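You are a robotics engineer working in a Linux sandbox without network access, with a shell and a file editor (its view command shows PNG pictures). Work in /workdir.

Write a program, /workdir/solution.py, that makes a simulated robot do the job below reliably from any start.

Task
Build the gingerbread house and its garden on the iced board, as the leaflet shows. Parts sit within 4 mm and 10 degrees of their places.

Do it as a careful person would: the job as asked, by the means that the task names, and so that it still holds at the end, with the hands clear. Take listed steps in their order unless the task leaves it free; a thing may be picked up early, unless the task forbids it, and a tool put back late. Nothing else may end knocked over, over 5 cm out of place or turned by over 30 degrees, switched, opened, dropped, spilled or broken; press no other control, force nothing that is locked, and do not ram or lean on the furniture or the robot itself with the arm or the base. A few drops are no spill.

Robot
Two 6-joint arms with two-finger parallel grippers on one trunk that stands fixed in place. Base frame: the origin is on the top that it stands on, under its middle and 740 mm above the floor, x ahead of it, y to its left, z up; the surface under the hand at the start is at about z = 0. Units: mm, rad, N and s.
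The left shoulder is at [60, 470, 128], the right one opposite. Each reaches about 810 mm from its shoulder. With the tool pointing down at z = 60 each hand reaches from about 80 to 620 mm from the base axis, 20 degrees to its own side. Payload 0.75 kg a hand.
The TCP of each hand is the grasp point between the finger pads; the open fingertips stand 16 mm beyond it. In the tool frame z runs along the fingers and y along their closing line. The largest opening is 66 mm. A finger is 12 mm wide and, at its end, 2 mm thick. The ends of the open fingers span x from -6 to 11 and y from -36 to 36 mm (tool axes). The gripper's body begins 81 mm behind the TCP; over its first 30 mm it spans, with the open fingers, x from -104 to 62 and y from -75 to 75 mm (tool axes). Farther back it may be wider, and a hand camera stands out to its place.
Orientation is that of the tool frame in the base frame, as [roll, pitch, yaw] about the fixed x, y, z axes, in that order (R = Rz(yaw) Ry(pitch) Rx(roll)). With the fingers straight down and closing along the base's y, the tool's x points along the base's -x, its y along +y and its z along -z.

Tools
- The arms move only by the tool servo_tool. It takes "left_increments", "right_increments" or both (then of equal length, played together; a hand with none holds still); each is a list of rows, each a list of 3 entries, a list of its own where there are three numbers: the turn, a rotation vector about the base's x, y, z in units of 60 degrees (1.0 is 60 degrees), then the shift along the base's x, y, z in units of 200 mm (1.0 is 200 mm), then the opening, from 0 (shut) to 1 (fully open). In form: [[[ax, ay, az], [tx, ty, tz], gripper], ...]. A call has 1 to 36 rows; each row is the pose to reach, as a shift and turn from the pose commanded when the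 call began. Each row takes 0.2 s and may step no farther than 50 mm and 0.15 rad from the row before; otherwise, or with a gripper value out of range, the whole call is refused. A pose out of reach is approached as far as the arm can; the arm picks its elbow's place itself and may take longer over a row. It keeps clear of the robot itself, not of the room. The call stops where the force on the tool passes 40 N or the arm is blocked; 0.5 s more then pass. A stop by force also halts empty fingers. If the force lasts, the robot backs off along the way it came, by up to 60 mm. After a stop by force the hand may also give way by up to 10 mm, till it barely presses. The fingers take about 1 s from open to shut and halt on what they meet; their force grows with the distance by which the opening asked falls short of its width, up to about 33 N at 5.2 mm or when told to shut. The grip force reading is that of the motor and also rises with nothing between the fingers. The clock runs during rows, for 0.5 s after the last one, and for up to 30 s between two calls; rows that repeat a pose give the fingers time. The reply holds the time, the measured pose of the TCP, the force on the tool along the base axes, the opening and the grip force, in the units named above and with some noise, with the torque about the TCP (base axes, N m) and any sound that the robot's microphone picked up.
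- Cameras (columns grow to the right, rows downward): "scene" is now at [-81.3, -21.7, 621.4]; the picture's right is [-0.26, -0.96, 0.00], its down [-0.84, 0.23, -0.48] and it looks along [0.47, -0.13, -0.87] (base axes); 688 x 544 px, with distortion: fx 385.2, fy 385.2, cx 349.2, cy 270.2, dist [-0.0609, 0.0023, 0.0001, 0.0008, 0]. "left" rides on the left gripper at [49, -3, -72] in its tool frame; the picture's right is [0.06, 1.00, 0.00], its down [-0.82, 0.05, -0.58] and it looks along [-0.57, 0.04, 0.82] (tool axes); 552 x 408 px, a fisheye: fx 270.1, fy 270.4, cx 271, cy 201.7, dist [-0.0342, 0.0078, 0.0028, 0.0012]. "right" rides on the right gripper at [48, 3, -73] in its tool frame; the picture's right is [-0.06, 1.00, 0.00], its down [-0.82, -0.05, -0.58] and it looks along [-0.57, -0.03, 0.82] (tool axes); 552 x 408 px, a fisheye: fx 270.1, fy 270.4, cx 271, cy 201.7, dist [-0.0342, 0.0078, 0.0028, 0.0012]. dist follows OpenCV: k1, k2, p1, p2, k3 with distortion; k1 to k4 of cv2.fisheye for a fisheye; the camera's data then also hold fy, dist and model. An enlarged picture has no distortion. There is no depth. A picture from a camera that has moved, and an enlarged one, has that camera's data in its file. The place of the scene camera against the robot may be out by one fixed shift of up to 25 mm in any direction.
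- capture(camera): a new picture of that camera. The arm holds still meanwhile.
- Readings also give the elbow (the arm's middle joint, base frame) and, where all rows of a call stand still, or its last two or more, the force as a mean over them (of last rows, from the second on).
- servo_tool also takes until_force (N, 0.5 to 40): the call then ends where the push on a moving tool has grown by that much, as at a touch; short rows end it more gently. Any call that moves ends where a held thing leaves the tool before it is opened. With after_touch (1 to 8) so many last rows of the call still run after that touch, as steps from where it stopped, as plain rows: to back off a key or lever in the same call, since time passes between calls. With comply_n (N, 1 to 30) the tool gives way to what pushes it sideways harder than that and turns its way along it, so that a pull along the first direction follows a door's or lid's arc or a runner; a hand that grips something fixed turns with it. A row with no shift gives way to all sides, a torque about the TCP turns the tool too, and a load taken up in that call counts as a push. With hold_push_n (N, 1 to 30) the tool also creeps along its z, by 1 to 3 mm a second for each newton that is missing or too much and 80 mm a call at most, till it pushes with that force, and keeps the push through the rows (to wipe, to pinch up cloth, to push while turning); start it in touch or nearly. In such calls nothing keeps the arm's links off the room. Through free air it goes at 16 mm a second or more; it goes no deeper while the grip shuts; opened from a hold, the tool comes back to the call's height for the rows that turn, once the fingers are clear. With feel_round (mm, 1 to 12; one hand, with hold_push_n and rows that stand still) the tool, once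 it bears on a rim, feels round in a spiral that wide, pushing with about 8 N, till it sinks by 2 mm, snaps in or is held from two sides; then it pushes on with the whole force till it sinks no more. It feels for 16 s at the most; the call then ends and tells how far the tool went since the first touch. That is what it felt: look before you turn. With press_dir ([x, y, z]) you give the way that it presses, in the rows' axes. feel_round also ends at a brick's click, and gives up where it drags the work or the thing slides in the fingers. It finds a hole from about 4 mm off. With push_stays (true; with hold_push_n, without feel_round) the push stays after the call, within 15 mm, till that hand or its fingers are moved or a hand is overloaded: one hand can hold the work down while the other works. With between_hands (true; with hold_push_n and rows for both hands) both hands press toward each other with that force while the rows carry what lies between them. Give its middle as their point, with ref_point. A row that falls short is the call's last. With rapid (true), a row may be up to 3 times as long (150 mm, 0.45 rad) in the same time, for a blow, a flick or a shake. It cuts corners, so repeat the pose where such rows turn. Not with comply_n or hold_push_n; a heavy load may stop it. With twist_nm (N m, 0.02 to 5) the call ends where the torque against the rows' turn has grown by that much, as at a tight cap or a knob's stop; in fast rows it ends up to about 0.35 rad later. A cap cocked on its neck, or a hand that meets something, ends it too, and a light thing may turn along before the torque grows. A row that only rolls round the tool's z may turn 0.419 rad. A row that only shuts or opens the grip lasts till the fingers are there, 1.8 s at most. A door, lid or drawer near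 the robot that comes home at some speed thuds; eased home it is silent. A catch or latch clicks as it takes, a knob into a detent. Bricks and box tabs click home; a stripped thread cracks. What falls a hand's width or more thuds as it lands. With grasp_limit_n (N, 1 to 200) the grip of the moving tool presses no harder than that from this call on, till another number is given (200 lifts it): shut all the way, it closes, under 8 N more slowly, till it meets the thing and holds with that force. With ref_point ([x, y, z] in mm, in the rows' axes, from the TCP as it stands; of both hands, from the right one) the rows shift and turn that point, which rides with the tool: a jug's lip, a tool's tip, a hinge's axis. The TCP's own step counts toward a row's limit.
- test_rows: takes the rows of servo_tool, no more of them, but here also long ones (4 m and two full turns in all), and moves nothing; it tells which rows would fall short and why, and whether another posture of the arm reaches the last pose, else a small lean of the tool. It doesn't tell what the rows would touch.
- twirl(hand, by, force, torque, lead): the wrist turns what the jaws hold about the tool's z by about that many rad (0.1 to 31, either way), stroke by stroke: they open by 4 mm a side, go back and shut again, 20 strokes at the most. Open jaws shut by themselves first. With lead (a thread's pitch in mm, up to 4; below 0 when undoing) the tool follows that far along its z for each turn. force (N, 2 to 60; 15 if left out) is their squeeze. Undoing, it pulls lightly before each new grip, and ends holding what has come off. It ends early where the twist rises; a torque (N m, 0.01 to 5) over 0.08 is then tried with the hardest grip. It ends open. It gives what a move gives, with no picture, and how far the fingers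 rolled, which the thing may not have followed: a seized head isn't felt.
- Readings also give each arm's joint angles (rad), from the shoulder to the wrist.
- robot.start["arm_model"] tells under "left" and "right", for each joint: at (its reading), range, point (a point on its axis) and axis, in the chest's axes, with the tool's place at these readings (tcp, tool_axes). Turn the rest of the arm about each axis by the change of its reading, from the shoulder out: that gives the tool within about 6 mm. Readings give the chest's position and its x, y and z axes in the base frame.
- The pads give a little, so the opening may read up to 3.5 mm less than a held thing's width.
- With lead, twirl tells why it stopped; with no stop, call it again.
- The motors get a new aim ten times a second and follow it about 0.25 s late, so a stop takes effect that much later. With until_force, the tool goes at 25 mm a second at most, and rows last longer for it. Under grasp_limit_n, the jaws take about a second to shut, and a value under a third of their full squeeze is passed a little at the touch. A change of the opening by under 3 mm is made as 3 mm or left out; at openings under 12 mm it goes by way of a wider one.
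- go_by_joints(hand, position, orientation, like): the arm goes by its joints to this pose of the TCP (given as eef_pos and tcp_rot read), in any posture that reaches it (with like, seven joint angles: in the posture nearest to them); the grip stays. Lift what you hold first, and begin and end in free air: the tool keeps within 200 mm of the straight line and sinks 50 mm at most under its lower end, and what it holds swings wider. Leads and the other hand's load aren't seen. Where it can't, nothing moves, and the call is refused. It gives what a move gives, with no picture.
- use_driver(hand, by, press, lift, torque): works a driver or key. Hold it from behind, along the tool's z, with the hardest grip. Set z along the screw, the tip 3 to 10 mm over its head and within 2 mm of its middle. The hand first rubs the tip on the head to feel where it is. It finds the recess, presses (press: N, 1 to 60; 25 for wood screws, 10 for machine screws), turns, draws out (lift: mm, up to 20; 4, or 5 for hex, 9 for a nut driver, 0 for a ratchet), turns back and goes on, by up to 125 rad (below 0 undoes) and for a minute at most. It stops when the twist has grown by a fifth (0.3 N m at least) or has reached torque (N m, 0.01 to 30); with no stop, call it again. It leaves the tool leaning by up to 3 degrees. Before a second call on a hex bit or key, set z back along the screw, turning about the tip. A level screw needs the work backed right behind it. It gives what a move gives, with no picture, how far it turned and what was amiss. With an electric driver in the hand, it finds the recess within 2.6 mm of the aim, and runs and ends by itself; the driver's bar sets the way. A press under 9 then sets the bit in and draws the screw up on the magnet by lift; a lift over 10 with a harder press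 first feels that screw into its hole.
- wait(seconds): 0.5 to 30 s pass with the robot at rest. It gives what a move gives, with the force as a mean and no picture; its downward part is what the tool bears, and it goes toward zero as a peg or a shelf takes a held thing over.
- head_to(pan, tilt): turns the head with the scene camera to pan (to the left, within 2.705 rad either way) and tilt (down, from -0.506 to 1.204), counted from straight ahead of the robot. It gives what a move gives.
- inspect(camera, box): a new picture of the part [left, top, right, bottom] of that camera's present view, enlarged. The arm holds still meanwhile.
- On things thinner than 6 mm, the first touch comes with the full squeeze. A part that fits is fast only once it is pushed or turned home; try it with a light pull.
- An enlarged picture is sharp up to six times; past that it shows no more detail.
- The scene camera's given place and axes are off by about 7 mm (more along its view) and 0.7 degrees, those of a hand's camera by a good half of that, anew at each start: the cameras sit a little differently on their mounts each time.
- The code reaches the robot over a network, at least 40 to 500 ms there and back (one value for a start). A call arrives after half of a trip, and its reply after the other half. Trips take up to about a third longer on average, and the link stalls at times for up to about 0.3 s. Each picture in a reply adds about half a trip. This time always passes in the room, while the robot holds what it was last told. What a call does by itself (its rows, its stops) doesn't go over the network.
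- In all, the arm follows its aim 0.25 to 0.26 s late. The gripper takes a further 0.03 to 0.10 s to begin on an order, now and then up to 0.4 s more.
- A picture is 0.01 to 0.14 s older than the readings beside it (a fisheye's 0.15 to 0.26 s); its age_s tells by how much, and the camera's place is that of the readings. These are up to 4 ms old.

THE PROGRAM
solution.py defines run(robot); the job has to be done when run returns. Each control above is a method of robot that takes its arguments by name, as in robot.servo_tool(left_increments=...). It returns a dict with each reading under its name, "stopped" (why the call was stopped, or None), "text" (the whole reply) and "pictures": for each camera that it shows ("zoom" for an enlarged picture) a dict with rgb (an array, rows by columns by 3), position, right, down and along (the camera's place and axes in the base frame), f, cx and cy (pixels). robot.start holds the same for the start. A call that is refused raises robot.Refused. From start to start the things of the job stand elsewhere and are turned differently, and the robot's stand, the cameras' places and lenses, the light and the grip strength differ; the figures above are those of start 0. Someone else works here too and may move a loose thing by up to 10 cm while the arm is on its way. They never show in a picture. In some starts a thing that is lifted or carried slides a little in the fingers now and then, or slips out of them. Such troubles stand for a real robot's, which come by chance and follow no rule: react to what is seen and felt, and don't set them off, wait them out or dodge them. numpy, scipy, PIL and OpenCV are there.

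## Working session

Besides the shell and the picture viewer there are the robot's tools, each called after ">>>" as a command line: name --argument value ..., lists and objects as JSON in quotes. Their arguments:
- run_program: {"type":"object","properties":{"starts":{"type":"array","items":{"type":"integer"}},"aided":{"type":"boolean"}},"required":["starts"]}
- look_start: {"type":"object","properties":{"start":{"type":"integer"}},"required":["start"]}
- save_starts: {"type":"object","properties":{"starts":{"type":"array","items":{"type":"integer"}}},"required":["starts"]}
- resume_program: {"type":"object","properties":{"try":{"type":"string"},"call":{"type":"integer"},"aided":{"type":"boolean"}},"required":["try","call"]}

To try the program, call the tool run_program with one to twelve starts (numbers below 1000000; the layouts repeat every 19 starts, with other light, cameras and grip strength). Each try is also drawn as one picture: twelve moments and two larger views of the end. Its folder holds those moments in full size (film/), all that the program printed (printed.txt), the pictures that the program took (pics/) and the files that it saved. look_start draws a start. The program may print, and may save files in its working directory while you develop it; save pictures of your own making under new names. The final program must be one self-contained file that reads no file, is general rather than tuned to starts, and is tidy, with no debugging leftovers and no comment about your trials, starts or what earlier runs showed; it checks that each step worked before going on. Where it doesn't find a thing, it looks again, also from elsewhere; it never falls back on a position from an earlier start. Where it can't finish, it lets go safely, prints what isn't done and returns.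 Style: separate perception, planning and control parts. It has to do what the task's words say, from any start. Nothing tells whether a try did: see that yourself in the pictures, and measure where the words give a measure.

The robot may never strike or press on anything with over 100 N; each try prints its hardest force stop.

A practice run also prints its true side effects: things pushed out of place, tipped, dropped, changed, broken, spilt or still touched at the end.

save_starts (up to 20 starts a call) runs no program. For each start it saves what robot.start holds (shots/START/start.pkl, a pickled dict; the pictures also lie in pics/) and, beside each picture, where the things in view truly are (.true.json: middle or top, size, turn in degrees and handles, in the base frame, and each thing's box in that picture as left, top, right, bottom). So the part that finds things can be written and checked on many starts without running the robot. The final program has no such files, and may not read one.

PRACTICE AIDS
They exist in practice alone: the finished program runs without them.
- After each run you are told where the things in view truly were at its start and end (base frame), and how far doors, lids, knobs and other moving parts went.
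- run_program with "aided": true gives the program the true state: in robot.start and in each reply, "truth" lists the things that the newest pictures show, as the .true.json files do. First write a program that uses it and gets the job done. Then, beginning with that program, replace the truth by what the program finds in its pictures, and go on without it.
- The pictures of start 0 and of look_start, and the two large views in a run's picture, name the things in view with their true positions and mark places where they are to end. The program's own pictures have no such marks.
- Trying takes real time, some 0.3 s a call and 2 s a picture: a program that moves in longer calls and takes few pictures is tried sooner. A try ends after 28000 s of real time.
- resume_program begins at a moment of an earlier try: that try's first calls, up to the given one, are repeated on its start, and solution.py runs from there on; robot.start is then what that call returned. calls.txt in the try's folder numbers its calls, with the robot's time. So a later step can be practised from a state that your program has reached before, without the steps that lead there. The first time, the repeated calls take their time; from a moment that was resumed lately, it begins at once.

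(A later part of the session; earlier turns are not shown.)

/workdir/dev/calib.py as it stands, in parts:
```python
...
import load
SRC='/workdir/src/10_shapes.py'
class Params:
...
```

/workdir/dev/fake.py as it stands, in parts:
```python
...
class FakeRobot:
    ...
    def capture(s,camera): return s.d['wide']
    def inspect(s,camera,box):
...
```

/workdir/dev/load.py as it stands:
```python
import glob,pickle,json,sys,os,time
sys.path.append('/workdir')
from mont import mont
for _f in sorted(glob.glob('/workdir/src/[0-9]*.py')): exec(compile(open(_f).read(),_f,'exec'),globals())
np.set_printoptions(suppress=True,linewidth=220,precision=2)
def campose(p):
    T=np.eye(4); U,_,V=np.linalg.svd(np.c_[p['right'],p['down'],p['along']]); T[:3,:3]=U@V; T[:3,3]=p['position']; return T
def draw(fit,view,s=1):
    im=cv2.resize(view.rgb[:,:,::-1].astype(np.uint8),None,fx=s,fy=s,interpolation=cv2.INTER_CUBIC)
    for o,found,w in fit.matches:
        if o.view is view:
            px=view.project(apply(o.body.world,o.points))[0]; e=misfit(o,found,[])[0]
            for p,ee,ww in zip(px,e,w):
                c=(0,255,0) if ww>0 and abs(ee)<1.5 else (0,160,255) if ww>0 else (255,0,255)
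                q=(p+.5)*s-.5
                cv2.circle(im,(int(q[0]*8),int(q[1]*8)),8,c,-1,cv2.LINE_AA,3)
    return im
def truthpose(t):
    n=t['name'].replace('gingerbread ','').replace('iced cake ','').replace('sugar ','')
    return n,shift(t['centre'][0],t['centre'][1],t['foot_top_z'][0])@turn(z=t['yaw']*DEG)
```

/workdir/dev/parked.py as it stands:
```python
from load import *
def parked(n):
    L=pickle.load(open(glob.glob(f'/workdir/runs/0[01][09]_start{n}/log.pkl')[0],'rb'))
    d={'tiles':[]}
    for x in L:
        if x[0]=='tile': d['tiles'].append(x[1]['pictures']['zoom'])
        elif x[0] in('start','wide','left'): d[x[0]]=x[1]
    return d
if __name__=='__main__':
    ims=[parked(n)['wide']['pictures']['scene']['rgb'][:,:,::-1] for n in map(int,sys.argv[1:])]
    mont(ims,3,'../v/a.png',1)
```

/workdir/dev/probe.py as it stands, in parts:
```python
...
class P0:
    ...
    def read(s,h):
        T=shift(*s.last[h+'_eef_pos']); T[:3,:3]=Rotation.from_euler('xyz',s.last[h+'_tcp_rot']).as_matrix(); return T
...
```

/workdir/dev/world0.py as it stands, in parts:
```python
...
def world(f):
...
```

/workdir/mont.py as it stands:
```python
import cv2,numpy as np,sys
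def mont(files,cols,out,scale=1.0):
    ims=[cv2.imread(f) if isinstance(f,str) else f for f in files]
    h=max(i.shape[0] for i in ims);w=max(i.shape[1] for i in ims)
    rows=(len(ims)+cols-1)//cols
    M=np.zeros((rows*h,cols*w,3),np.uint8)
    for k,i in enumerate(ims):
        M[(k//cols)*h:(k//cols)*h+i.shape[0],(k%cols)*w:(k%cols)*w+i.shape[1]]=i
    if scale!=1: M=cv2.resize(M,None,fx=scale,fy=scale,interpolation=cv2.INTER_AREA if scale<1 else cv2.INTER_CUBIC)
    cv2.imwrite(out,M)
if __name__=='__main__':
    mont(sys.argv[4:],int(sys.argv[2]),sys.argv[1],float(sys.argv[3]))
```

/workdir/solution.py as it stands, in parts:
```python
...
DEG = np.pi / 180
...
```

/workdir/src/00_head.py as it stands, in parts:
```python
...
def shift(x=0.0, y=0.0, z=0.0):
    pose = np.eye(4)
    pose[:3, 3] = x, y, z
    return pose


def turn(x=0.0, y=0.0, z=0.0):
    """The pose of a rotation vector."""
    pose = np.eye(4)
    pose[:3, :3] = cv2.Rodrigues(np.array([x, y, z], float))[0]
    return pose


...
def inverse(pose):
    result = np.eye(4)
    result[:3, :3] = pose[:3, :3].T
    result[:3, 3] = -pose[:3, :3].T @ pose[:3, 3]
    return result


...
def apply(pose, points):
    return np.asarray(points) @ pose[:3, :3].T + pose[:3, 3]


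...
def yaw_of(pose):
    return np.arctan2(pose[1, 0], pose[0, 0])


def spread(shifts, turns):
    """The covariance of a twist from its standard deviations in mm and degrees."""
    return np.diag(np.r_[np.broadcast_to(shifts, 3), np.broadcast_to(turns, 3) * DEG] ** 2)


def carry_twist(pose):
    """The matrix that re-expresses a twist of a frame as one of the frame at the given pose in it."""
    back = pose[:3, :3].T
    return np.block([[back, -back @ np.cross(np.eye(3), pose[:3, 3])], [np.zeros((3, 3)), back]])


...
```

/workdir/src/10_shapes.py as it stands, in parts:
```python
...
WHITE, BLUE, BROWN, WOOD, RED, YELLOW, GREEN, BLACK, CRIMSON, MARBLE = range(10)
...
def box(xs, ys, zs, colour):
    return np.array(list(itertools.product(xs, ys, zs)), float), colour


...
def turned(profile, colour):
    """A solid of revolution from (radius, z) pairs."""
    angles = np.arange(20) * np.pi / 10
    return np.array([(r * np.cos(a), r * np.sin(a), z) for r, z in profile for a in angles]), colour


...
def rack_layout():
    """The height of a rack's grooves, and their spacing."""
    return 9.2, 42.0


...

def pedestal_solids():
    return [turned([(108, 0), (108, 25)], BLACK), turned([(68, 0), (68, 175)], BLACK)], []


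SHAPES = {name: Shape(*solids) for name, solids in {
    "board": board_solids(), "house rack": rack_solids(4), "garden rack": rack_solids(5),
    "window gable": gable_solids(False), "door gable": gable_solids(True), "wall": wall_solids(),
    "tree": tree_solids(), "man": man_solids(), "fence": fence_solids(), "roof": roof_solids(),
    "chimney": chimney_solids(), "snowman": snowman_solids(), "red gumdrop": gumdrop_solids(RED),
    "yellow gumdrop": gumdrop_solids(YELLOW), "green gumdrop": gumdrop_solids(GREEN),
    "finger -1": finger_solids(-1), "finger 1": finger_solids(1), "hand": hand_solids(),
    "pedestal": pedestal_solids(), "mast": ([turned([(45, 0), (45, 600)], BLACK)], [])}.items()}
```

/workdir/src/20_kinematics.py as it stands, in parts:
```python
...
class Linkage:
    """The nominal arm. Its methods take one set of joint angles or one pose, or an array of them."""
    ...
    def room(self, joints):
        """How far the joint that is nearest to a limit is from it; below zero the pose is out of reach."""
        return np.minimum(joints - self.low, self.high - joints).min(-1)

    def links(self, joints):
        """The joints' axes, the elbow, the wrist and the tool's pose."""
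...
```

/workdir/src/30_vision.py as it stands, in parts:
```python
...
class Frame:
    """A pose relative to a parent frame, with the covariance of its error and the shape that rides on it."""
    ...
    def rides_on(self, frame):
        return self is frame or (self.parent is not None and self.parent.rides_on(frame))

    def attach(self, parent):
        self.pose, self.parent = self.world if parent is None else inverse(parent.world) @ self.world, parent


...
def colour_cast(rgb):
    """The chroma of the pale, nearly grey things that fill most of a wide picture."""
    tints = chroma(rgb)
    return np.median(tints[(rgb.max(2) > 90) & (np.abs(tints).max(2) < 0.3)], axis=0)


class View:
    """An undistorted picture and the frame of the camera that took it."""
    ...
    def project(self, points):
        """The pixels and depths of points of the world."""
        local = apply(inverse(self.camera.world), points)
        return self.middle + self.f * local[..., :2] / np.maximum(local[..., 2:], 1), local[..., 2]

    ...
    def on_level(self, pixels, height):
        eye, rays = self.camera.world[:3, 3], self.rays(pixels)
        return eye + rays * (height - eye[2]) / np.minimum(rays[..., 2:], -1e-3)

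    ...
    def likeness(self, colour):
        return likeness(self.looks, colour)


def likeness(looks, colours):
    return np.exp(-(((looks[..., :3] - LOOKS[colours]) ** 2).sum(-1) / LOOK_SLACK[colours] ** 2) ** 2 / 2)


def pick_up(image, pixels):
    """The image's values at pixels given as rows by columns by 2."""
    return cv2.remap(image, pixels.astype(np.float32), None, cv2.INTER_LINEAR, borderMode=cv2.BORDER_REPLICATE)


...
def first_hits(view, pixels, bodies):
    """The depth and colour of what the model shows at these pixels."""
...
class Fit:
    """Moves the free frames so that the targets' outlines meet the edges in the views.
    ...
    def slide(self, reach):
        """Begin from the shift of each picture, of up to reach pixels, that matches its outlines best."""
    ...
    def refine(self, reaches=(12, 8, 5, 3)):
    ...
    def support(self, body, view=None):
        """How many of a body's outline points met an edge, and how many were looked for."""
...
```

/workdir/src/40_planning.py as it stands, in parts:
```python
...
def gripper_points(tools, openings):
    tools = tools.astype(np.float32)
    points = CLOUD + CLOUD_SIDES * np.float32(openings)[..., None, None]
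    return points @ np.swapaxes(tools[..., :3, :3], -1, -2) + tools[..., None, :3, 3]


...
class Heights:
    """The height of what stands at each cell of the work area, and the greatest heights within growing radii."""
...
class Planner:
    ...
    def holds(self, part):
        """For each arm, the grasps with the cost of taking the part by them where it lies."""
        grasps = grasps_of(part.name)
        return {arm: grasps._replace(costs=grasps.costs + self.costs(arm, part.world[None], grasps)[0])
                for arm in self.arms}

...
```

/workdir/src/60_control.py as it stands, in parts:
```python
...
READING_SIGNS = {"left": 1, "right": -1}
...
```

View /workdir/v/a.png

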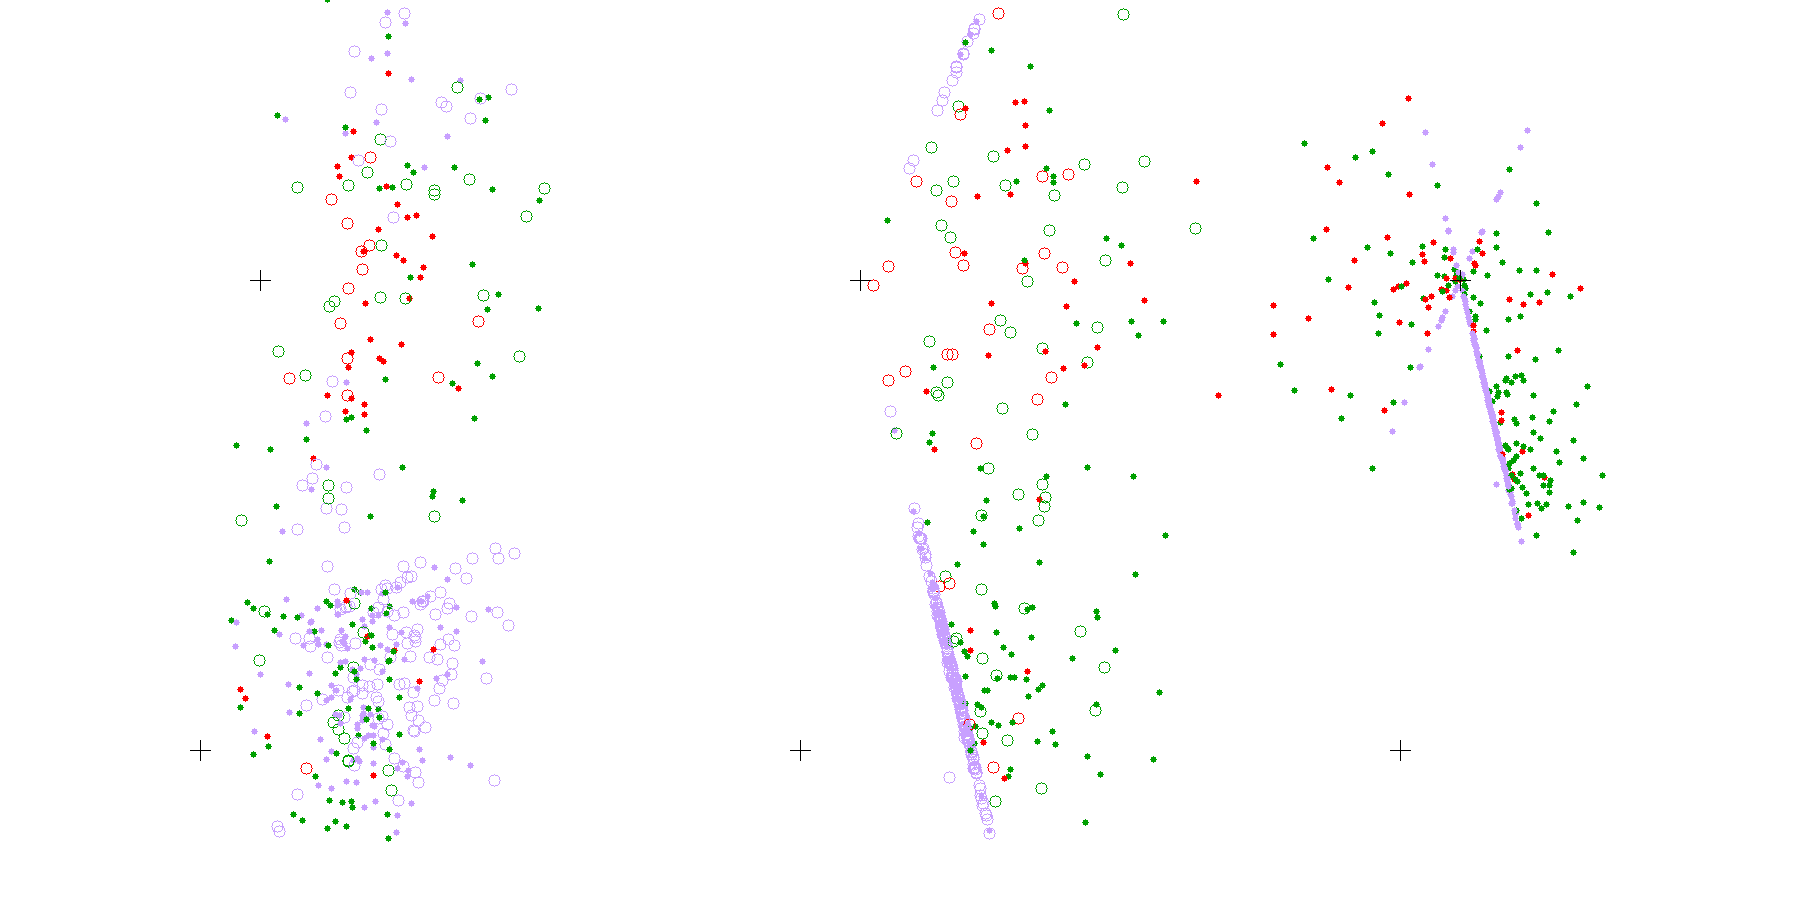

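```bash
cd /workdir/dev; cat > t7.py <<'E'
from load import *
S=pickle.load(open('keepout.pkl','rb')); R=[]
for d in S:
    lk=Linkage([60,470*READING_SIGNS[d['h']],128]); q=np.array(d['q']); k=str(d['kind'])
    if d['tag']=='self' and ('body' in k or k=='ok') and lk.room(q)>.05:
        _,e,w,T=lk.links(q); pts=gripper_points(T,66.)-lk.shoulder
        r=np.linalg.norm(pts[:,:2],axis=1); f=np.hypot(r,np.maximum(pts[:,2],0)); i=f.argmin()
        tip=T[:3,3]-lk.shoulder
        R.append((f[i],k=='ok',CLOUD[i],pts[i],np.hypot(*tip[:2]),T[2,3],q))
for r in sorted(R,key=lambda r:r[0]):
    if 85<r[0]<175: print('%.0f'%r[0],'ok ' if r[1] else 'BAD',r[2].astype(int),r[3].astype(int),'%.0f %.0f'%r[4:6],r[6][:5])
E
python3 t7.py
```

```text
87 ok  [ 62  20 -66] [ 59 -62  -4] 160 69 [-0.98 -0.63  2.7   0.29  1.01]
89 BAD [  62  -20 -100] [27 83 10] 175 63 [ 1.05 -0.71  2.77 -0.05  0.77]
92 ok  [ 8  1 16] [59  0 70] 74 226 [ 0.59 -0.9   2.31 -0.34  2.  ]
94 ok  [-104   22  -81] [ 79 -49 -12] 165 15 [-0.54  0.04  2.5  -0.4   1.14]
96 BAD [ -30  -75 -105] [ 92 -17  18] 223 116 [-1.04 -0.53  2.8   1.17  1.14]
96 ok  [ 20  28 -45] [51 69 42] 152 130 [ 1.08 -0.67  2.49 -0.23  1.35]
97 BAD [ 62 -20 -66] [51 81 -3] 138 42 [ 1.02 -0.26  2.57 -0.04  1.16]
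97 BAD [ -30  -75 -105] [ 64 -71  11] 187 63 [-0.37 -0.02  2.65 -0.87  1.32]
100 BAD [ 62 -20 -66] [90 35 23] 139 72 [ 0.14 -0.42  2.55  0.02  1.25]
100 BAD [ 62 -20 -66] [ 98  19 -28] 161 33 [ 0.1  -0.4   2.68 -0.09  0.9 ]
101 BAD [ 20 -28 -45] [ 99 -11  16] 151 84 [ 0.06 -0.37  2.49 -0.15  1.31]
102 ok  [ 30 -75 -81] [101   2  11] 196 124 [-0.34 -0.52  2.63  0.82  1.31]
104 ok  [ 8 -1 16] [  7 -67  78] 100 204 [-0.25 -0.49  2.38 -0.47  2.04]
105 BAD [ 10  75 -81] [89 50 18] 169 59 [ 0.72 -0.33  2.56 -0.31  1.12]
105 BAD [ 30 -75 -81] [89 48 24] 160 55 [ 0.68 -0.25  2.52 -0.24  1.19]
105 BAD [ 30 -75 -81] [ 91 -47  19] 156 46 [-0.13 -0.24  2.55 -0.25  1.15]
107 BAD [-1  0 16] [ 53 -93 -24] 117 103 [-0.47 -0.33  2.45 -0.15  1.55]
109 BAD [ 30  75 -81] [83 69  3] 164 73 [ 0.75 -0.13  2.51 -0.55  1.39]
110 ok  [  30  -75 -105] [108  17 -10] 213 35 [ 0.12 -0.39  2.69 -0.08  0.61]
110 ok  [-30 -75 -81] [94 43 36] 187 90 [ 0.58 -0.52  2.54  0.03  1.06]
112 ok  [ 8  1 16] [111   4 -65] 151 60 [ 0.17 -0.1   2.41 -0.12  1.37]
112 ok  [ 62 -20 -66] [  26 -108  -60] 167 15 [-1.    0.11  2.58 -0.64  1.17]
112 BAD [ 62  20 -66] [  44 -101   15] 150 66 [-0.95 -0.35  2.52  0.03  1.22]
113 BAD [ 20  28 -45] [ 96 -58 -16] 157 82 [-0.41 -0.21  2.5  -0.45  1.4 ]
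114 ok  [  62   20 -100] [  46 -103  -21] 184 15 [-1.13 -0.31  2.7   0.25  0.7 ]
115 BAD [-5  5  7] [ 66  93 -90] 153 28 [ 0.85 -0.08  2.49  0.07  1.17]
115 ok  [-104  -22  -81] [ 41 -65  85] 147 214 [-0.86 -0.83  2.43  0.67  1.74]
117 BAD [-24  28 -45] [84 79 -7] 158 53 [ 0.83 -0.12  2.44 -0.16  1.29]
117 BAD [ 8  1 16] [ 85 -79 -43] 145 101 [-0.59 -0.34  2.44 -0.24  1.45]
117 BAD [ 14  14 -14] [113  28 -68] 145 18 [-0.28  0.08  2.48  0.31  1.24]
118 BAD [-1 -1 16] [105 -52 -91] 144 61 [-0.07  0.21  2.35 -0.36  1.6 ]
118 BAD [ 8  0 16] [ 83 -83 -79] 134 61 [-0.89  0.11  2.34 -0.1   1.56]
120 BAD [ 17 -23 -33] [100  64 -73] 163 25 [0.36 0.03 2.5  0.44 1.21]
120 ok  [-24 -28 -45] [104  58   3] 150 60 [0.13 0.06 2.41 0.39 1.48]
122 ok  [-30 -75 -81] [109  53 -23] 187 15 [ 0.54 -0.14  2.55  0.14  0.9 ]
123 ok  [ 30  75 -81] [68 78 65] 194 152 [ 0.81 -0.74  2.5  -0.38  1.16]
127 ok  [ 8 -1 16] [ 86 -29  87] 122 230 [-0.28 -0.72  2.17  0.08  1.81]
128 BAD [-19  23 -33] [124  29  10] 157 90 [ 0.47 -0.26  2.39  0.03  1.41]
129 ok  [ 8 -1 16] [ 14 -73 104] 106 242 [-0.86 -0.75  2.16 -0.14  1.9 ]
129 ok  [  36   38 -235] [  38 -110   54] 281 15 [-1.17 -0.07  2.73 -1.65  0.54]
133 BAD [-104  -22  -81] [128  31  -3] 227 40 [-0.06  0.11  2.39  0.69  1.25]
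135 ok  [-104   22  -81] [101 -27  84] 175 187 [-0.2  -0.27  2.33  0.69  1.85]
137 ok  [-104   22  -81] [135 -10  17] 239 60 [ 0.08 -0.18  2.39 -0.2   1.  ]
140 ok  [-30  75 -81] [ 40 112  73] 229 168 [ 0.97 -0.73  2.47  0.4   1.  ]
145 ok  [-104   22  -81] [141  33   3] 229 50 [-0.2  -0.25  2.48  0.11  0.87]
149 ok  [ 62  20 -66] [  81 -122   19] 175 60 [-1.05 -0.08  2.35 -0.01  1.34]
152 ok  [ 30 -75 -81] [  62 -138  -12] 227 60 [-0.81  0.17  2.41 -0.82  1.4 ]
156 ok  [ 30  75 -81] [  38 -143   45] 241 150 [-0.97 -0.28  2.41 -0.87  1.41]
172 ok  [ 8  1 16] [ 89 124  77] 185 223 [ 1.05 -0.53  2.1  -0.18  1.66]
172 ok  [-104  -22  -81] [169 -25 -89] 250 15 [-0.15  0.18  2.39  0.77  1.1 ]
```

```bash
cd /workdir; python3 - <<'E'
p='src/10_shapes.py'; s=open(p).read()
a=s.index("def pedestal_solids"); b=s.index("SHAPES = {")
s=s[:a]+'''def column_solids(radius, height):
    return [turned([(radius, 0), (radius, height)], BLACK)], []


'''+s[b:]
s=s.replace('''"pedestal": pedestal_solids(), "mast": ([turned([(45, 0), (45, 600)], BLACK)], [])}''','''"pedestal": column_solids(115, 175), "mast": column_solids(45, 600)}''')
open(p,'w').write(s)
E
cat > src/35_search.py <<'E'


# ======================================================================================================================
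# Perception: searching pictures for things
# ======================================================================================================================

WORK_AREA = np.array([[-40.0, -690.0], [740.0, 690.0]])
RACK_LOADS = {"house rack": ("wall", "wall", "door gable", "window gable"),
              "garden rack": ("fence", "fence", "man", "tree", "tree")}
BISCUITS = {name for names in RACK_LOADS.values() for name in names}
LOOSE_PARTS = ("roof", "roof", "chimney", "snowman", *("red gumdrop", "yellow gumdrop", "green gumdrop") * 2)


class Thing(Frame):
    """A named shape. It is lost while its pose isn't known."""

    def __init__(self, name, pose=np.eye(4), parent=None, lost=False):
        super().__init__(pose, None, SHAPES[name], parent)
        self.name, self.lost = name, lost

    @property
    def centre(self):
        return apply(self.world, self.shape.centre)

    @property
    def points(self):
        return apply(self.world, self.shape.points)

    def doubt_place(self, shifts, turns):
        """Set the doubt from standard deviations along and about the world's axes, at the thing's centre."""
        carry = carry_twist(shift(*-self.centre) @ self.world)
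        self.doubt = carry @ spread(shifts, turns) @ carry.T


def is_round(name):
    return name == "snowman" or name.endswith("gumdrop")


def grounded(name, attitude):
    """The pose of a thing in this attitude on the top, with its centre over the origin."""
    shape = SHAPES[name]
    return shift(*-apply(attitude, shape.centre)[:2], -apply(attitude, shape.points)[:, 2].min().round()) @ attitude


def fallen_attitudes(name):
    """The ways in which a part comes to rest other than standing."""
    if name in BISCUITS or name == "snowman":
        return [turn(x=np.pi / 2)]
    if name == "roof":
        return [turn(y=np.pi - 0.38), turn(x=np.pi - 0.26)]
    return [turn(x=np.pi / 2), turn(x=np.pi)] + [turn(y=np.pi / 2)] * (name == "chimney")


def resting_poses(name, step, fallen):
    """The different poses of a thing over the origin, with its yaw in steps."""
    poses = []
    for attitude in fallen_attitudes(name) if fallen else [np.eye(4)]:
        span = 2 * np.pi
        if abs(attitude[2, 2]) > 0.999 and name not in ("board", *RACK_LOADS):
            span = step if is_round(name) else np.pi
        poses += [turn(z=yaw) @ grounded(name, attitude) for yaw in np.arange(0, span - step / 2, step)]
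    return poses


def pixel_grid(xs, ys):
    return np.stack(np.meshgrid(xs, ys), -1).astype(float)


def widen(mask, pixels):
    disc = cv2.getStructuringElement(cv2.MORPH_ELLIPSE, (2 * pixels + 1,) * 2)
    return cv2.dilate(mask.astype(np.uint8), disc) > 0


def in_work_area(places, margin=0):
    return ((places[..., :2] > WORK_AREA[0] + margin) & (places[..., :2] < WORK_AREA[1] - margin)).all(-1)


def known_colours(view, bodies):
    """The colour that the known things give to each pixel, worked out on every other one."""
    grid = pixel_grid(*(np.arange(0.5, size + 0.5, 2) for size in view.size))
    colours = first_hits(view, grid.reshape(-1, 2), bodies)[1].reshape(grid.shape[:2])
    return colours.repeat(2, 0).repeat(2, 1)[:view.size[1], :view.size[0]]


def lightness(view):
    """How much brighter each pixel is than the bare top would be there, as a logarithm."""
    grid, light = pixel_grid(*(np.arange(size) for size in view.size)), view.looks[..., 3]
    across, down = np.moveaxis(grid / view.size - 0.5, -1, 0)
    terms = np.stack([np.ones_like(down), across, down, across ** 2, across * down, down ** 2], -1)
    pale = view.likeness(MARBLE) > 0.9
    top = pale & in_work_area(view.on_level(grid, 0), 60)
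    top = top if top.mean() > 0.1 else pale | (pale.mean() < 0.1)
    level = np.median(light[top])
    for slack in (0.4, 0.25, 0.15):
        sure = top & (np.abs(light - level) < slack)
        known = terms[sure][::7]
        level = terms @ np.linalg.solve(known.T @ known + np.diag([1e-3] + [5] * 5), known.T @ light[sure][::7])
    return (light - level).astype(np.float32)


def agreement(view, thing, bodies):
    """How well the view's colours agree, from 0 to 1, where a thing should show; None if too little of it would."""
    pixels = view.project(thing.points)[0]
    pixels = pixel_grid(*np.linspace(pixels.min(0), pixels.max(0), 24).T).reshape(-1, 2)
    depths, colours = first_hits(view, pixels, [thing])
    coloured = (colours != MARBLE) & (colours != WHITE)
    shows = coloured & view.holds(pixels) & (depths <= first_hits(view, pixels, bodies)[0])
    if shows.sum() <= 0.3 * coloured.sum():
        return None
    seen, drawn = pick_up(view.looks, pixels[shows, None])[:, 0, :3], LOOKS[colours[shows]]
    return 2 * (seen * drawn).sum() / (seen ** 2 + drawn ** 2).sum()


class Novelty:
    """What a view shows beyond the known things, as looks in which the bare top is zero and white is below it."""

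    LOOKS = LOOKS - np.outer(np.arange(len(LOOKS)) == WHITE, (0, 0, 0.3)).astype(np.float32)

    def __init__(self, view, bodies):
        self.view, self.bodies, known = view, bodies, known_colours(view, bodies)
        near_known, light = widen(known != MARBLE, 3), lightness(view)
        self.looks = view.looks[..., :3].copy()
        self.looks[..., 2] -= np.clip(1.3 * light - 0.08, 0, 0.3) * view.likeness(WHITE) * ~near_known
        busy = cv2.morphologyEx(light, cv2.MORPH_GRADIENT, np.ones((5, 5))) > 0.3
        odd = ~widen(~busy, 1) | (np.linalg.norm(self.looks, axis=2) > 0.17)
        self.cluttered = ~widen(~widen(~widen(~(odd & ~near_known), 1), 4), 3)
        for colour in np.unique(known[known != MARBLE]):
            near, look = widen(known == colour, 3), self.LOOKS[colour]
            share = np.clip(self.looks[near] @ look / (look @ look), 0, 1.45)
            misses = np.linalg.norm(self.looks[near] - share[:, None] * look, axis=1)
            self.looks[near] *= (misses > 0.1 + 0.15 * share * np.linalg.norm(look))[:, None]

    def seeds(self, shape):
        """Places in the work area, not hemmed in by clutter, where the shape's colours gather at about its size."""
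        blobs = np.max([np.maximum(1 - np.linalg.norm(self.looks - look, axis=2) / np.linalg.norm(look), 0)
                        for look in self.LOOKS[np.unique(shape.colours[:shape.bulk])]], axis=0)
        middle = self.view.on_level(self.view.size / 2, 0)
        size = min(0.45 * shape.radius * self.view.f / self.view.project(middle)[1], 50)
        peaks = cv2.GaussianBlur(blobs, (0, 0), 0.7 * size) - 0.7 * cv2.GaussianBlur(blobs, (0, 0), 2 * size)
        rows, columns = np.nonzero((peaks == cv2.dilate(peaks, np.ones((2 * int(size) + 3,) * 2))) & (peaks > 0.02))
        places = self.view.on_level(np.c_[columns, rows][np.argsort(-peaks[rows, columns])], shape.centre[2])
        angles = np.arange(16) * np.pi / 8
        ring = (shape.radius + 22) * np.c_[np.cos(angles), np.sin(angles), 0 * angles]
        return [place[:2] for place in places
                if in_work_area(place, 30) and self.is_cluttered(place * (1, 1, 0) + ring).mean() < 0.6]

    def match(self, group, place, poses):
        """Of the given poses of the group's first thing, shifted to near a place, the best one and its score up to 1."""
        view, thing, half, reach = self.view, group[0], 24, 11
        thing.pose = shift(*place) @ poses[0]
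        points = np.concatenate([body.points for body in group])
        centre = np.r_[place, points[:, 2].max() / 2]
        middle, depth = view.project(centre)
        cell = 1.2 * np.linalg.norm(points - centre, axis=1).max() * view.f / depth / half
        grid = middle + cell * pixel_grid(*[np.arange(-half - reach, half + reach + 1)] * 2)
        blur = np.hypot(1.2 / cell, 0.8)
        patch = cv2.GaussianBlur(pick_up(self.looks, grid) * view.holds(grid, 0)[..., None], (0, 0), 0.8)
        shows = first_hits(view, grid.reshape(-1, 2), self.bodies)[0] > np.linalg.norm(centre - view.camera.world[:3, 3])
        shows = (shows.reshape(grid.shape[:2]) & view.holds(grid, 0)).astype(np.float32).clip(0.2, 1)
        power, pixels, best = (patch ** 2).sum(2), grid[reach:-reach, reach:-reach].reshape(-1, 2), (0, thing.pose)
        for pose in poses:
            thing.pose = shift(*place) @ pose
            colours = first_hits(view, pixels, group)[1].reshape(2 * half + 1, -1)
            drawn = cv2.GaussianBlur(self.LOOKS[colours], (0, 0), blur)
            window = widen(colours != MARBLE, 3 + int(blur)).astype(np.float32)
            shared, seen, sought = (cv2.matchTemplate(image, template, cv2.TM_CCORR) for image, template in
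                                    ((patch, drawn), (power, window), (shows, (drawn ** 2).sum(2))))
            scores = 2 * shared / (seen + sought + 1e-3)
            if scores.max() > best[0]:
                offset = cell * (np.array(np.unravel_index(scores.argmax(), scores.shape)[::-1]) - reach)
                best = scores.max(), shift(*view.on_level(middle + offset, centre[2]) - centre) @ thing.pose
        return best

    def candidates(self, group, fallen):
        """Likely places of the centre of the group's first thing, the best first."""
        shape, poses = group[0].shape, resting_poses(group[0].name, 20 * DEG, fallen)
        seeds, places = self.seeds(shape)[:max(600 // len(poses), 20) if shape.radius < 40 else 8], []
        for score, pose in sorted((self.match(group, place, poses) for place in seeds), key=lambda match: -match[0]):
            place = apply(pose, shape.centre)[:2]
            if score > 0.5 and all(np.linalg.norm(place - other) > shape.radius / 2 for other in places):
                places.append(place)
        return places

    def is_cluttered(self, points):
        columns, rows = np.clip(self.view.project(points)[0].round(), 0, self.view.size - 1).astype(int).T
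        return self.cluttered[rows, columns]

    def clutter(self, places):
        """For places on the top, the greatest height that something unknown standing there could have."""
        heights, rising = np.zeros(len(places), np.float32), np.arange(len(places))
        for height in np.arange(0, 400, 5):
            rising = rising[self.is_cluttered(np.c_[places[rising], np.full(len(rising), height)])]
            heights[rising] = height + 5
        return heights


def verdict(fit, things):
    """True if the fit found the things' outlines, False if it didn't, and None if too little of them should show."""
    met, sought = np.sum([fit.support(thing) for thing in things], axis=0)
    return None if sought < 20 else bool(met > 0.55 * sought)


class Scene:
    """The things of the job and where they are. The world's axes are the robot's, as the scene camera gives them."""

    def __init__(self):
        self.board = Thing("board", lost=True)
        self.things, self.grippers = [self.board], []
        floor, pitch = rack_layout()
        for name, load in RACK_LOADS.items():
            rack = Thing(name, lost=True)
            self.things += [rack] + [Thing(part, shift(0, (index - (len(load) - 1) / 2) * pitch, floor), rack, True)
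                                     for index, part in enumerate(load)]
        self.things += [Thing(name, lost=True) for name in LOOSE_PARTS]

    @property
    def known(self):
        return [thing for thing in self.things if not thing.lost]

    def bodies(self, eye):
        """All that is known to show in a camera's pictures."""
        return self.known + [body for body in self.grippers if body.name != "hand" or not eye.frame.rides_on(body.parent)]

    def group(self, thing):
        """The thing and all that stands on it."""
        return [thing] + [other for other in self.things if other is not thing and other.rides_on(thing)]

    def lose(self, thing):
        for member in self.group(thing):
            member.lost = True

    def examine(self, eye, thing, place, fallen):
        """Look closely at a place. If the lost thing is there, it is found."""
        group, bodies = self.group(thing), self.bodies(eye)
        reach = thing.shape.radius * np.array([1, 1, 0]) + (20, 20, 0)
        view = eye.view(box(*zip((*place, 0) - reach, (*place, 2 * thing.shape.centre[2]) + reach), WHITE)[0])
        score, pose = Novelty(view, bodies).match(group, place, resting_poses(thing.name, 10 * DEG, fallen))
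        fits = []
        for quarter in range(4 if thing is self.board else 1):
            thing.pose = pose @ turn(z=quarter * np.pi / 2)
            loose = fallen or not eye.settled
            thing.doubt_place((8, 8, 15 if loose else 0.2), (6, 6, 8) if loose else (0.1, 0.1, 8))
            fit = Fit([thing], [(view, group)], bodies + group).slide(20).refine((16, 12, 8, 5, 3))
            met, sought = np.sum([fit.support(member) for member in group], axis=0)
            fits.append((met / max(sought, 1), thing.pose, verdict(fit, group), fit))
        share, thing.pose, seen, fit = max(fits, key=lambda entry: entry[0])
        LOG("examine", thing.name, place.round(), round(score, 2), round(share, 2), fit=fit)
        if seen and score + share > 1.55:
            for member in group:
                member.lost = False
        return not thing.lost

    def search(self, eye, things, fallen=False, view=None):
        """Look for those of the things that are lost in a camera's whole view."""
        view = view or eye.view()
        for name in dict.fromkeys(thing.name for thing in things):
            lost = [thing for thing in things if thing.name == name and thing.lost]
            if lost:
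                for place in Novelty(view, self.bodies(eye)).candidates(self.group(lost[0]), fallen)[:len(lost) + 3]:
                    if lost and self.examine(eye, lost[0], place, fallen):
                        lost.pop(0)

    def level(self, eye):
        """Correct the scene camera's pose so that the board, as that camera found it, lies flat on the top."""
        flat = shift(*self.board.pose[:2, 3]) @ turn(z=yaw_of(self.board.pose))
        eye.frame.pose, self.board.pose = flat @ inverse(self.board.pose) @ eye.frame.pose, flat
        eye.settled = True
E
cat > src/55_eye.py <<'E'


# ======================================================================================================================
# Control: cameras
# ======================================================================================================================

def camera_pose(picture):
    pose = shift(*picture["position"])
    pose[:3, :3] = Rotation.from_matrix(np.c_[picture["right"], picture["down"], picture["along"]]).as_matrix()
    return pose


class Eye:
    """One of the robot's cameras. It is settled once its pose has been corrected from its own pictures."""

    def __init__(self, robot, name, carrier=None):
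        self.robot, self.name, self.settled = robot, name, False
        picture = robot.capture(camera=name)["pictures"][name]
        self.frame = Frame(camera_pose(picture))
        self.frame.attach(carrier)
        self.cast, self.size = colour_cast(picture["rgb"]), np.array(picture["rgb"].shape[1::-1])
        self.matrix = np.array([[picture["f"], 0, picture["cx"]], [0, picture["fy"], picture["cy"]], [0, 0, 1]])
        self.lens = cv2.fisheye if picture["model"] == "fisheye" else cv2
        self.distortion = np.array(picture["dist"], float)

    def view(self, points=None):
        """A new picture without distortion, enlarged on the given points of the world or else of all in view."""
        low, high = np.zeros(2), self.size
        if points is not None:
            local = apply(inverse(self.frame.world), points)
            local[:, 2] = np.maximum(local[:, 2], 0.7 * np.linalg.norm(local[:, :2], axis=1))
            pixels = self.lens.projectPoints(local[None], np.zeros(3), np.zeros(3), self.matrix, self.distortion)[0]
            low, high = (np.clip(ends, 0, self.size) for ends in (pixels.min((0, 1)), pixels.max((0, 1))))
            half = np.maximum((high - low) / 2, self.size / 12)
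            middle = np.clip((high + low) / 2, half, self.size - half)
            low, high = middle - half, middle + half
        reply = self.robot.inspect(camera=self.name, box=[int(value) for value in (*low, *high)])
        return View(reply["pictures"]["zoom"], self.frame, self.cast)
E
cat >> dev/load.py <<'E'
def LOG(*a,**k): pass
E
cat > dev/t4.py <<'E'
import load
from fake import *
ims=[]
def log(*a,fit=None):
    if a[3]+a[4]<1.72 or a[4]<.75:
        print('   ',*a); ims.append(cv2.resize(draw(fit,fit.sights[0][0]),(340,270)))
load.LOG=log
OUT={}
for n in map(int,sys.argv[1:]):
    t0=time.time(); r=FakeRobot(n); eye=Eye(r,'scene'); sc=Scene(); wide=eye.view()
    sc.search(eye,[sc.board],view=wide); sc.level(eye)
    sc.search(eye,[t for t in sc.things if t.parent is None],view=wide)
    tr=[truthpose(t) for t in r.start['truth']]
    A=np.array([t.world[:2,3] for t in sc.known]); pairs=[]
    for k,T in tr:
        c=[t for t in sc.known if t.name==k]
        if c: t=min(c,key=lambda t:np.linalg.norm(t.world[:2,3]-T[:2,3])); pairs.append((k,t.world,T))
    X=np.array([p[1][:2,3] for p in pairs]); Y=np.array([p[2][:2,3] for p in pairs]); ok=np.linalg.norm(X-Y,axis=1)<45
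    a=(X[ok]-X[ok].mean(0))@[1,1j]; b=(Y[ok]-Y[ok].mean(0))@[1,1j]; z=(b*a.conj()).sum(); rot=z/abs(z)
    e=((X-X[ok].mean(0))@[1,1j])*rot-(Y-Y[ok].mean(0))@[1,1j]
    dy=[(yaw_of(p[1])+np.angle(rot)-yaw_of(p[2])+np.pi/2)%np.pi/DEG-90 for p in pairs if not is_round(p[0])]
    print(n,'%.0fs'%(time.time()-t0),r.n,'pics; lost',[t.name for t in sc.things if t.lost],'err',[(p[0],round(abs(x),1)) for p,x in zip(pairs,e) if abs(x)>1.5],'yaw %.1f'%np.abs(dy).max(),'scale %.4f'%(abs(z)/(abs(a)**2).sum()),flush=True)
    W=shift(*Y[ok].mean(0))@turn(z=np.angle(rot))@shift(*-X[ok].mean(0))
    cl=Novelty(wide,sc.known).clutter(apply(inverse(W),np.c_[Heights.PLACES.reshape(-1,2),np.zeros(Heights.SIZE.prod())])[:,:2]).reshape(Heights.SIZE)
    pickle.dump(([(t.name,W@t.world) for t in sc.known],cl.astype(np.float16)),open(f'/tmp/scene{n}.pkl','wb'))
if ims: mont(ims[:30],6,'../v/a.png',1)
E
cd dev; python3 t4.py 0 1 2 3 4 5
```

```text
    examine board [ 339. -113.] 0.72 0.99
    examine garden rack [ 403. -325.] 0.96 0.3
    examine garden rack [ 359. -658.] 0.75 0.01
    examine garden rack [253. 101.] 0.73 0.06
    examine garden rack [190. 255.] 0.69 0.09
    examine chimney [99. 33.] 0.93 0.64
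0 12s 17 pics; lost ['garden rack', 'fence', 'fence', 'man', 'tree', 'tree'] err [] yaw 0.4 scale 0.9989
    examine chimney [ 535. -256.] 0.83 0.07
    examine chimney [ 488. -259.] 0.83 0.04
    examine yellow gumdrop [ 481. -254.] 1.35 0.0
    examine yellow gumdrop [ 537. -258.] 1.26 0.0
1 12s 18 pics; lost [] err [] yaw 0.5 scale 0.9986
    examine board [ 195. -141.] 0.67 0.99
    examine chimney [ 496. -380.] 0.83 0.06
    examine chimney [408.  91.] 1.13 0.33
    examine chimney [413.  53.] 1.11 0.0
    examine chimney [ 564. -401.] 0.79 0.07
    examine snowman [386.  85.] 0.13 0.0
    examine snowman [389.  51.] 0.13 0.07
    examine red gumdrop [412.  89.] 0.44 0.0
    examine red gumdrop [478.  79.] 0.77 0.0
    examine yellow gumdrop [ 493. -376.] 1.25 0.0
    examine yellow gumdrop [ 565. -401.] 1.18 0.0
    examine yellow gumdrop [ 540. -381.] 1.21 0.0
    examine yellow gumdrop [412.  89.] 1.47 0.0
    examine yellow gumdrop [415.  53.] 1.47 0.0
2 14s 24 pics; lost ['chimney', 'yellow gumdrop', 'yellow gumdrop'] err [] yaw 0.4 scale 0.9995
    examine roof [ 424. -640.] 0.86 0.0
    examine chimney [ 550. -299.] 0.83 0.14
    examine chimney [ 495. -299.] 0.83 0.04
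    examine chimney [ 330. -516.] 0.73 0.09
    examine chimney [ 378. -660.] 0.71 0.01
    examine yellow gumdrop [ 544. -298.] 1.39 0.0
    examine yellow gumdrop [ 507. -303.] 1.34 0.0
3 12s 20 pics; lost ['chimney'] err [] yaw 0.4 scale 0.9991
    examine chimney [ 550. -250.] 0.78 0.18
    examine chimney [ 488. -247.] 0.74 0.0
    examine yellow gumdrop [ 496. -247.] 1.23 0.0
    examine yellow gumdrop [ 548. -249.] 1.2 0.0
4 12s 18 pics; lost [] err [] yaw 0.7 scale 0.9990
    examine board [390. -89.] 0.68 0.99
    examine chimney [ 509. -313.] 0.8 0.18
    examine chimney [ 469. -319.] 0.78 0.05
    examine yellow gumdrop [ 467. -315.] 1.27 0.0
    examine yellow gumdrop [ 510. -313.] 1.23 0.0
    examine yellow gumdrop [ 530. -326.] 1.15 0.0
5 12s 19 pics; lost [] err [] yaw 0.5 scale 0.9989
```

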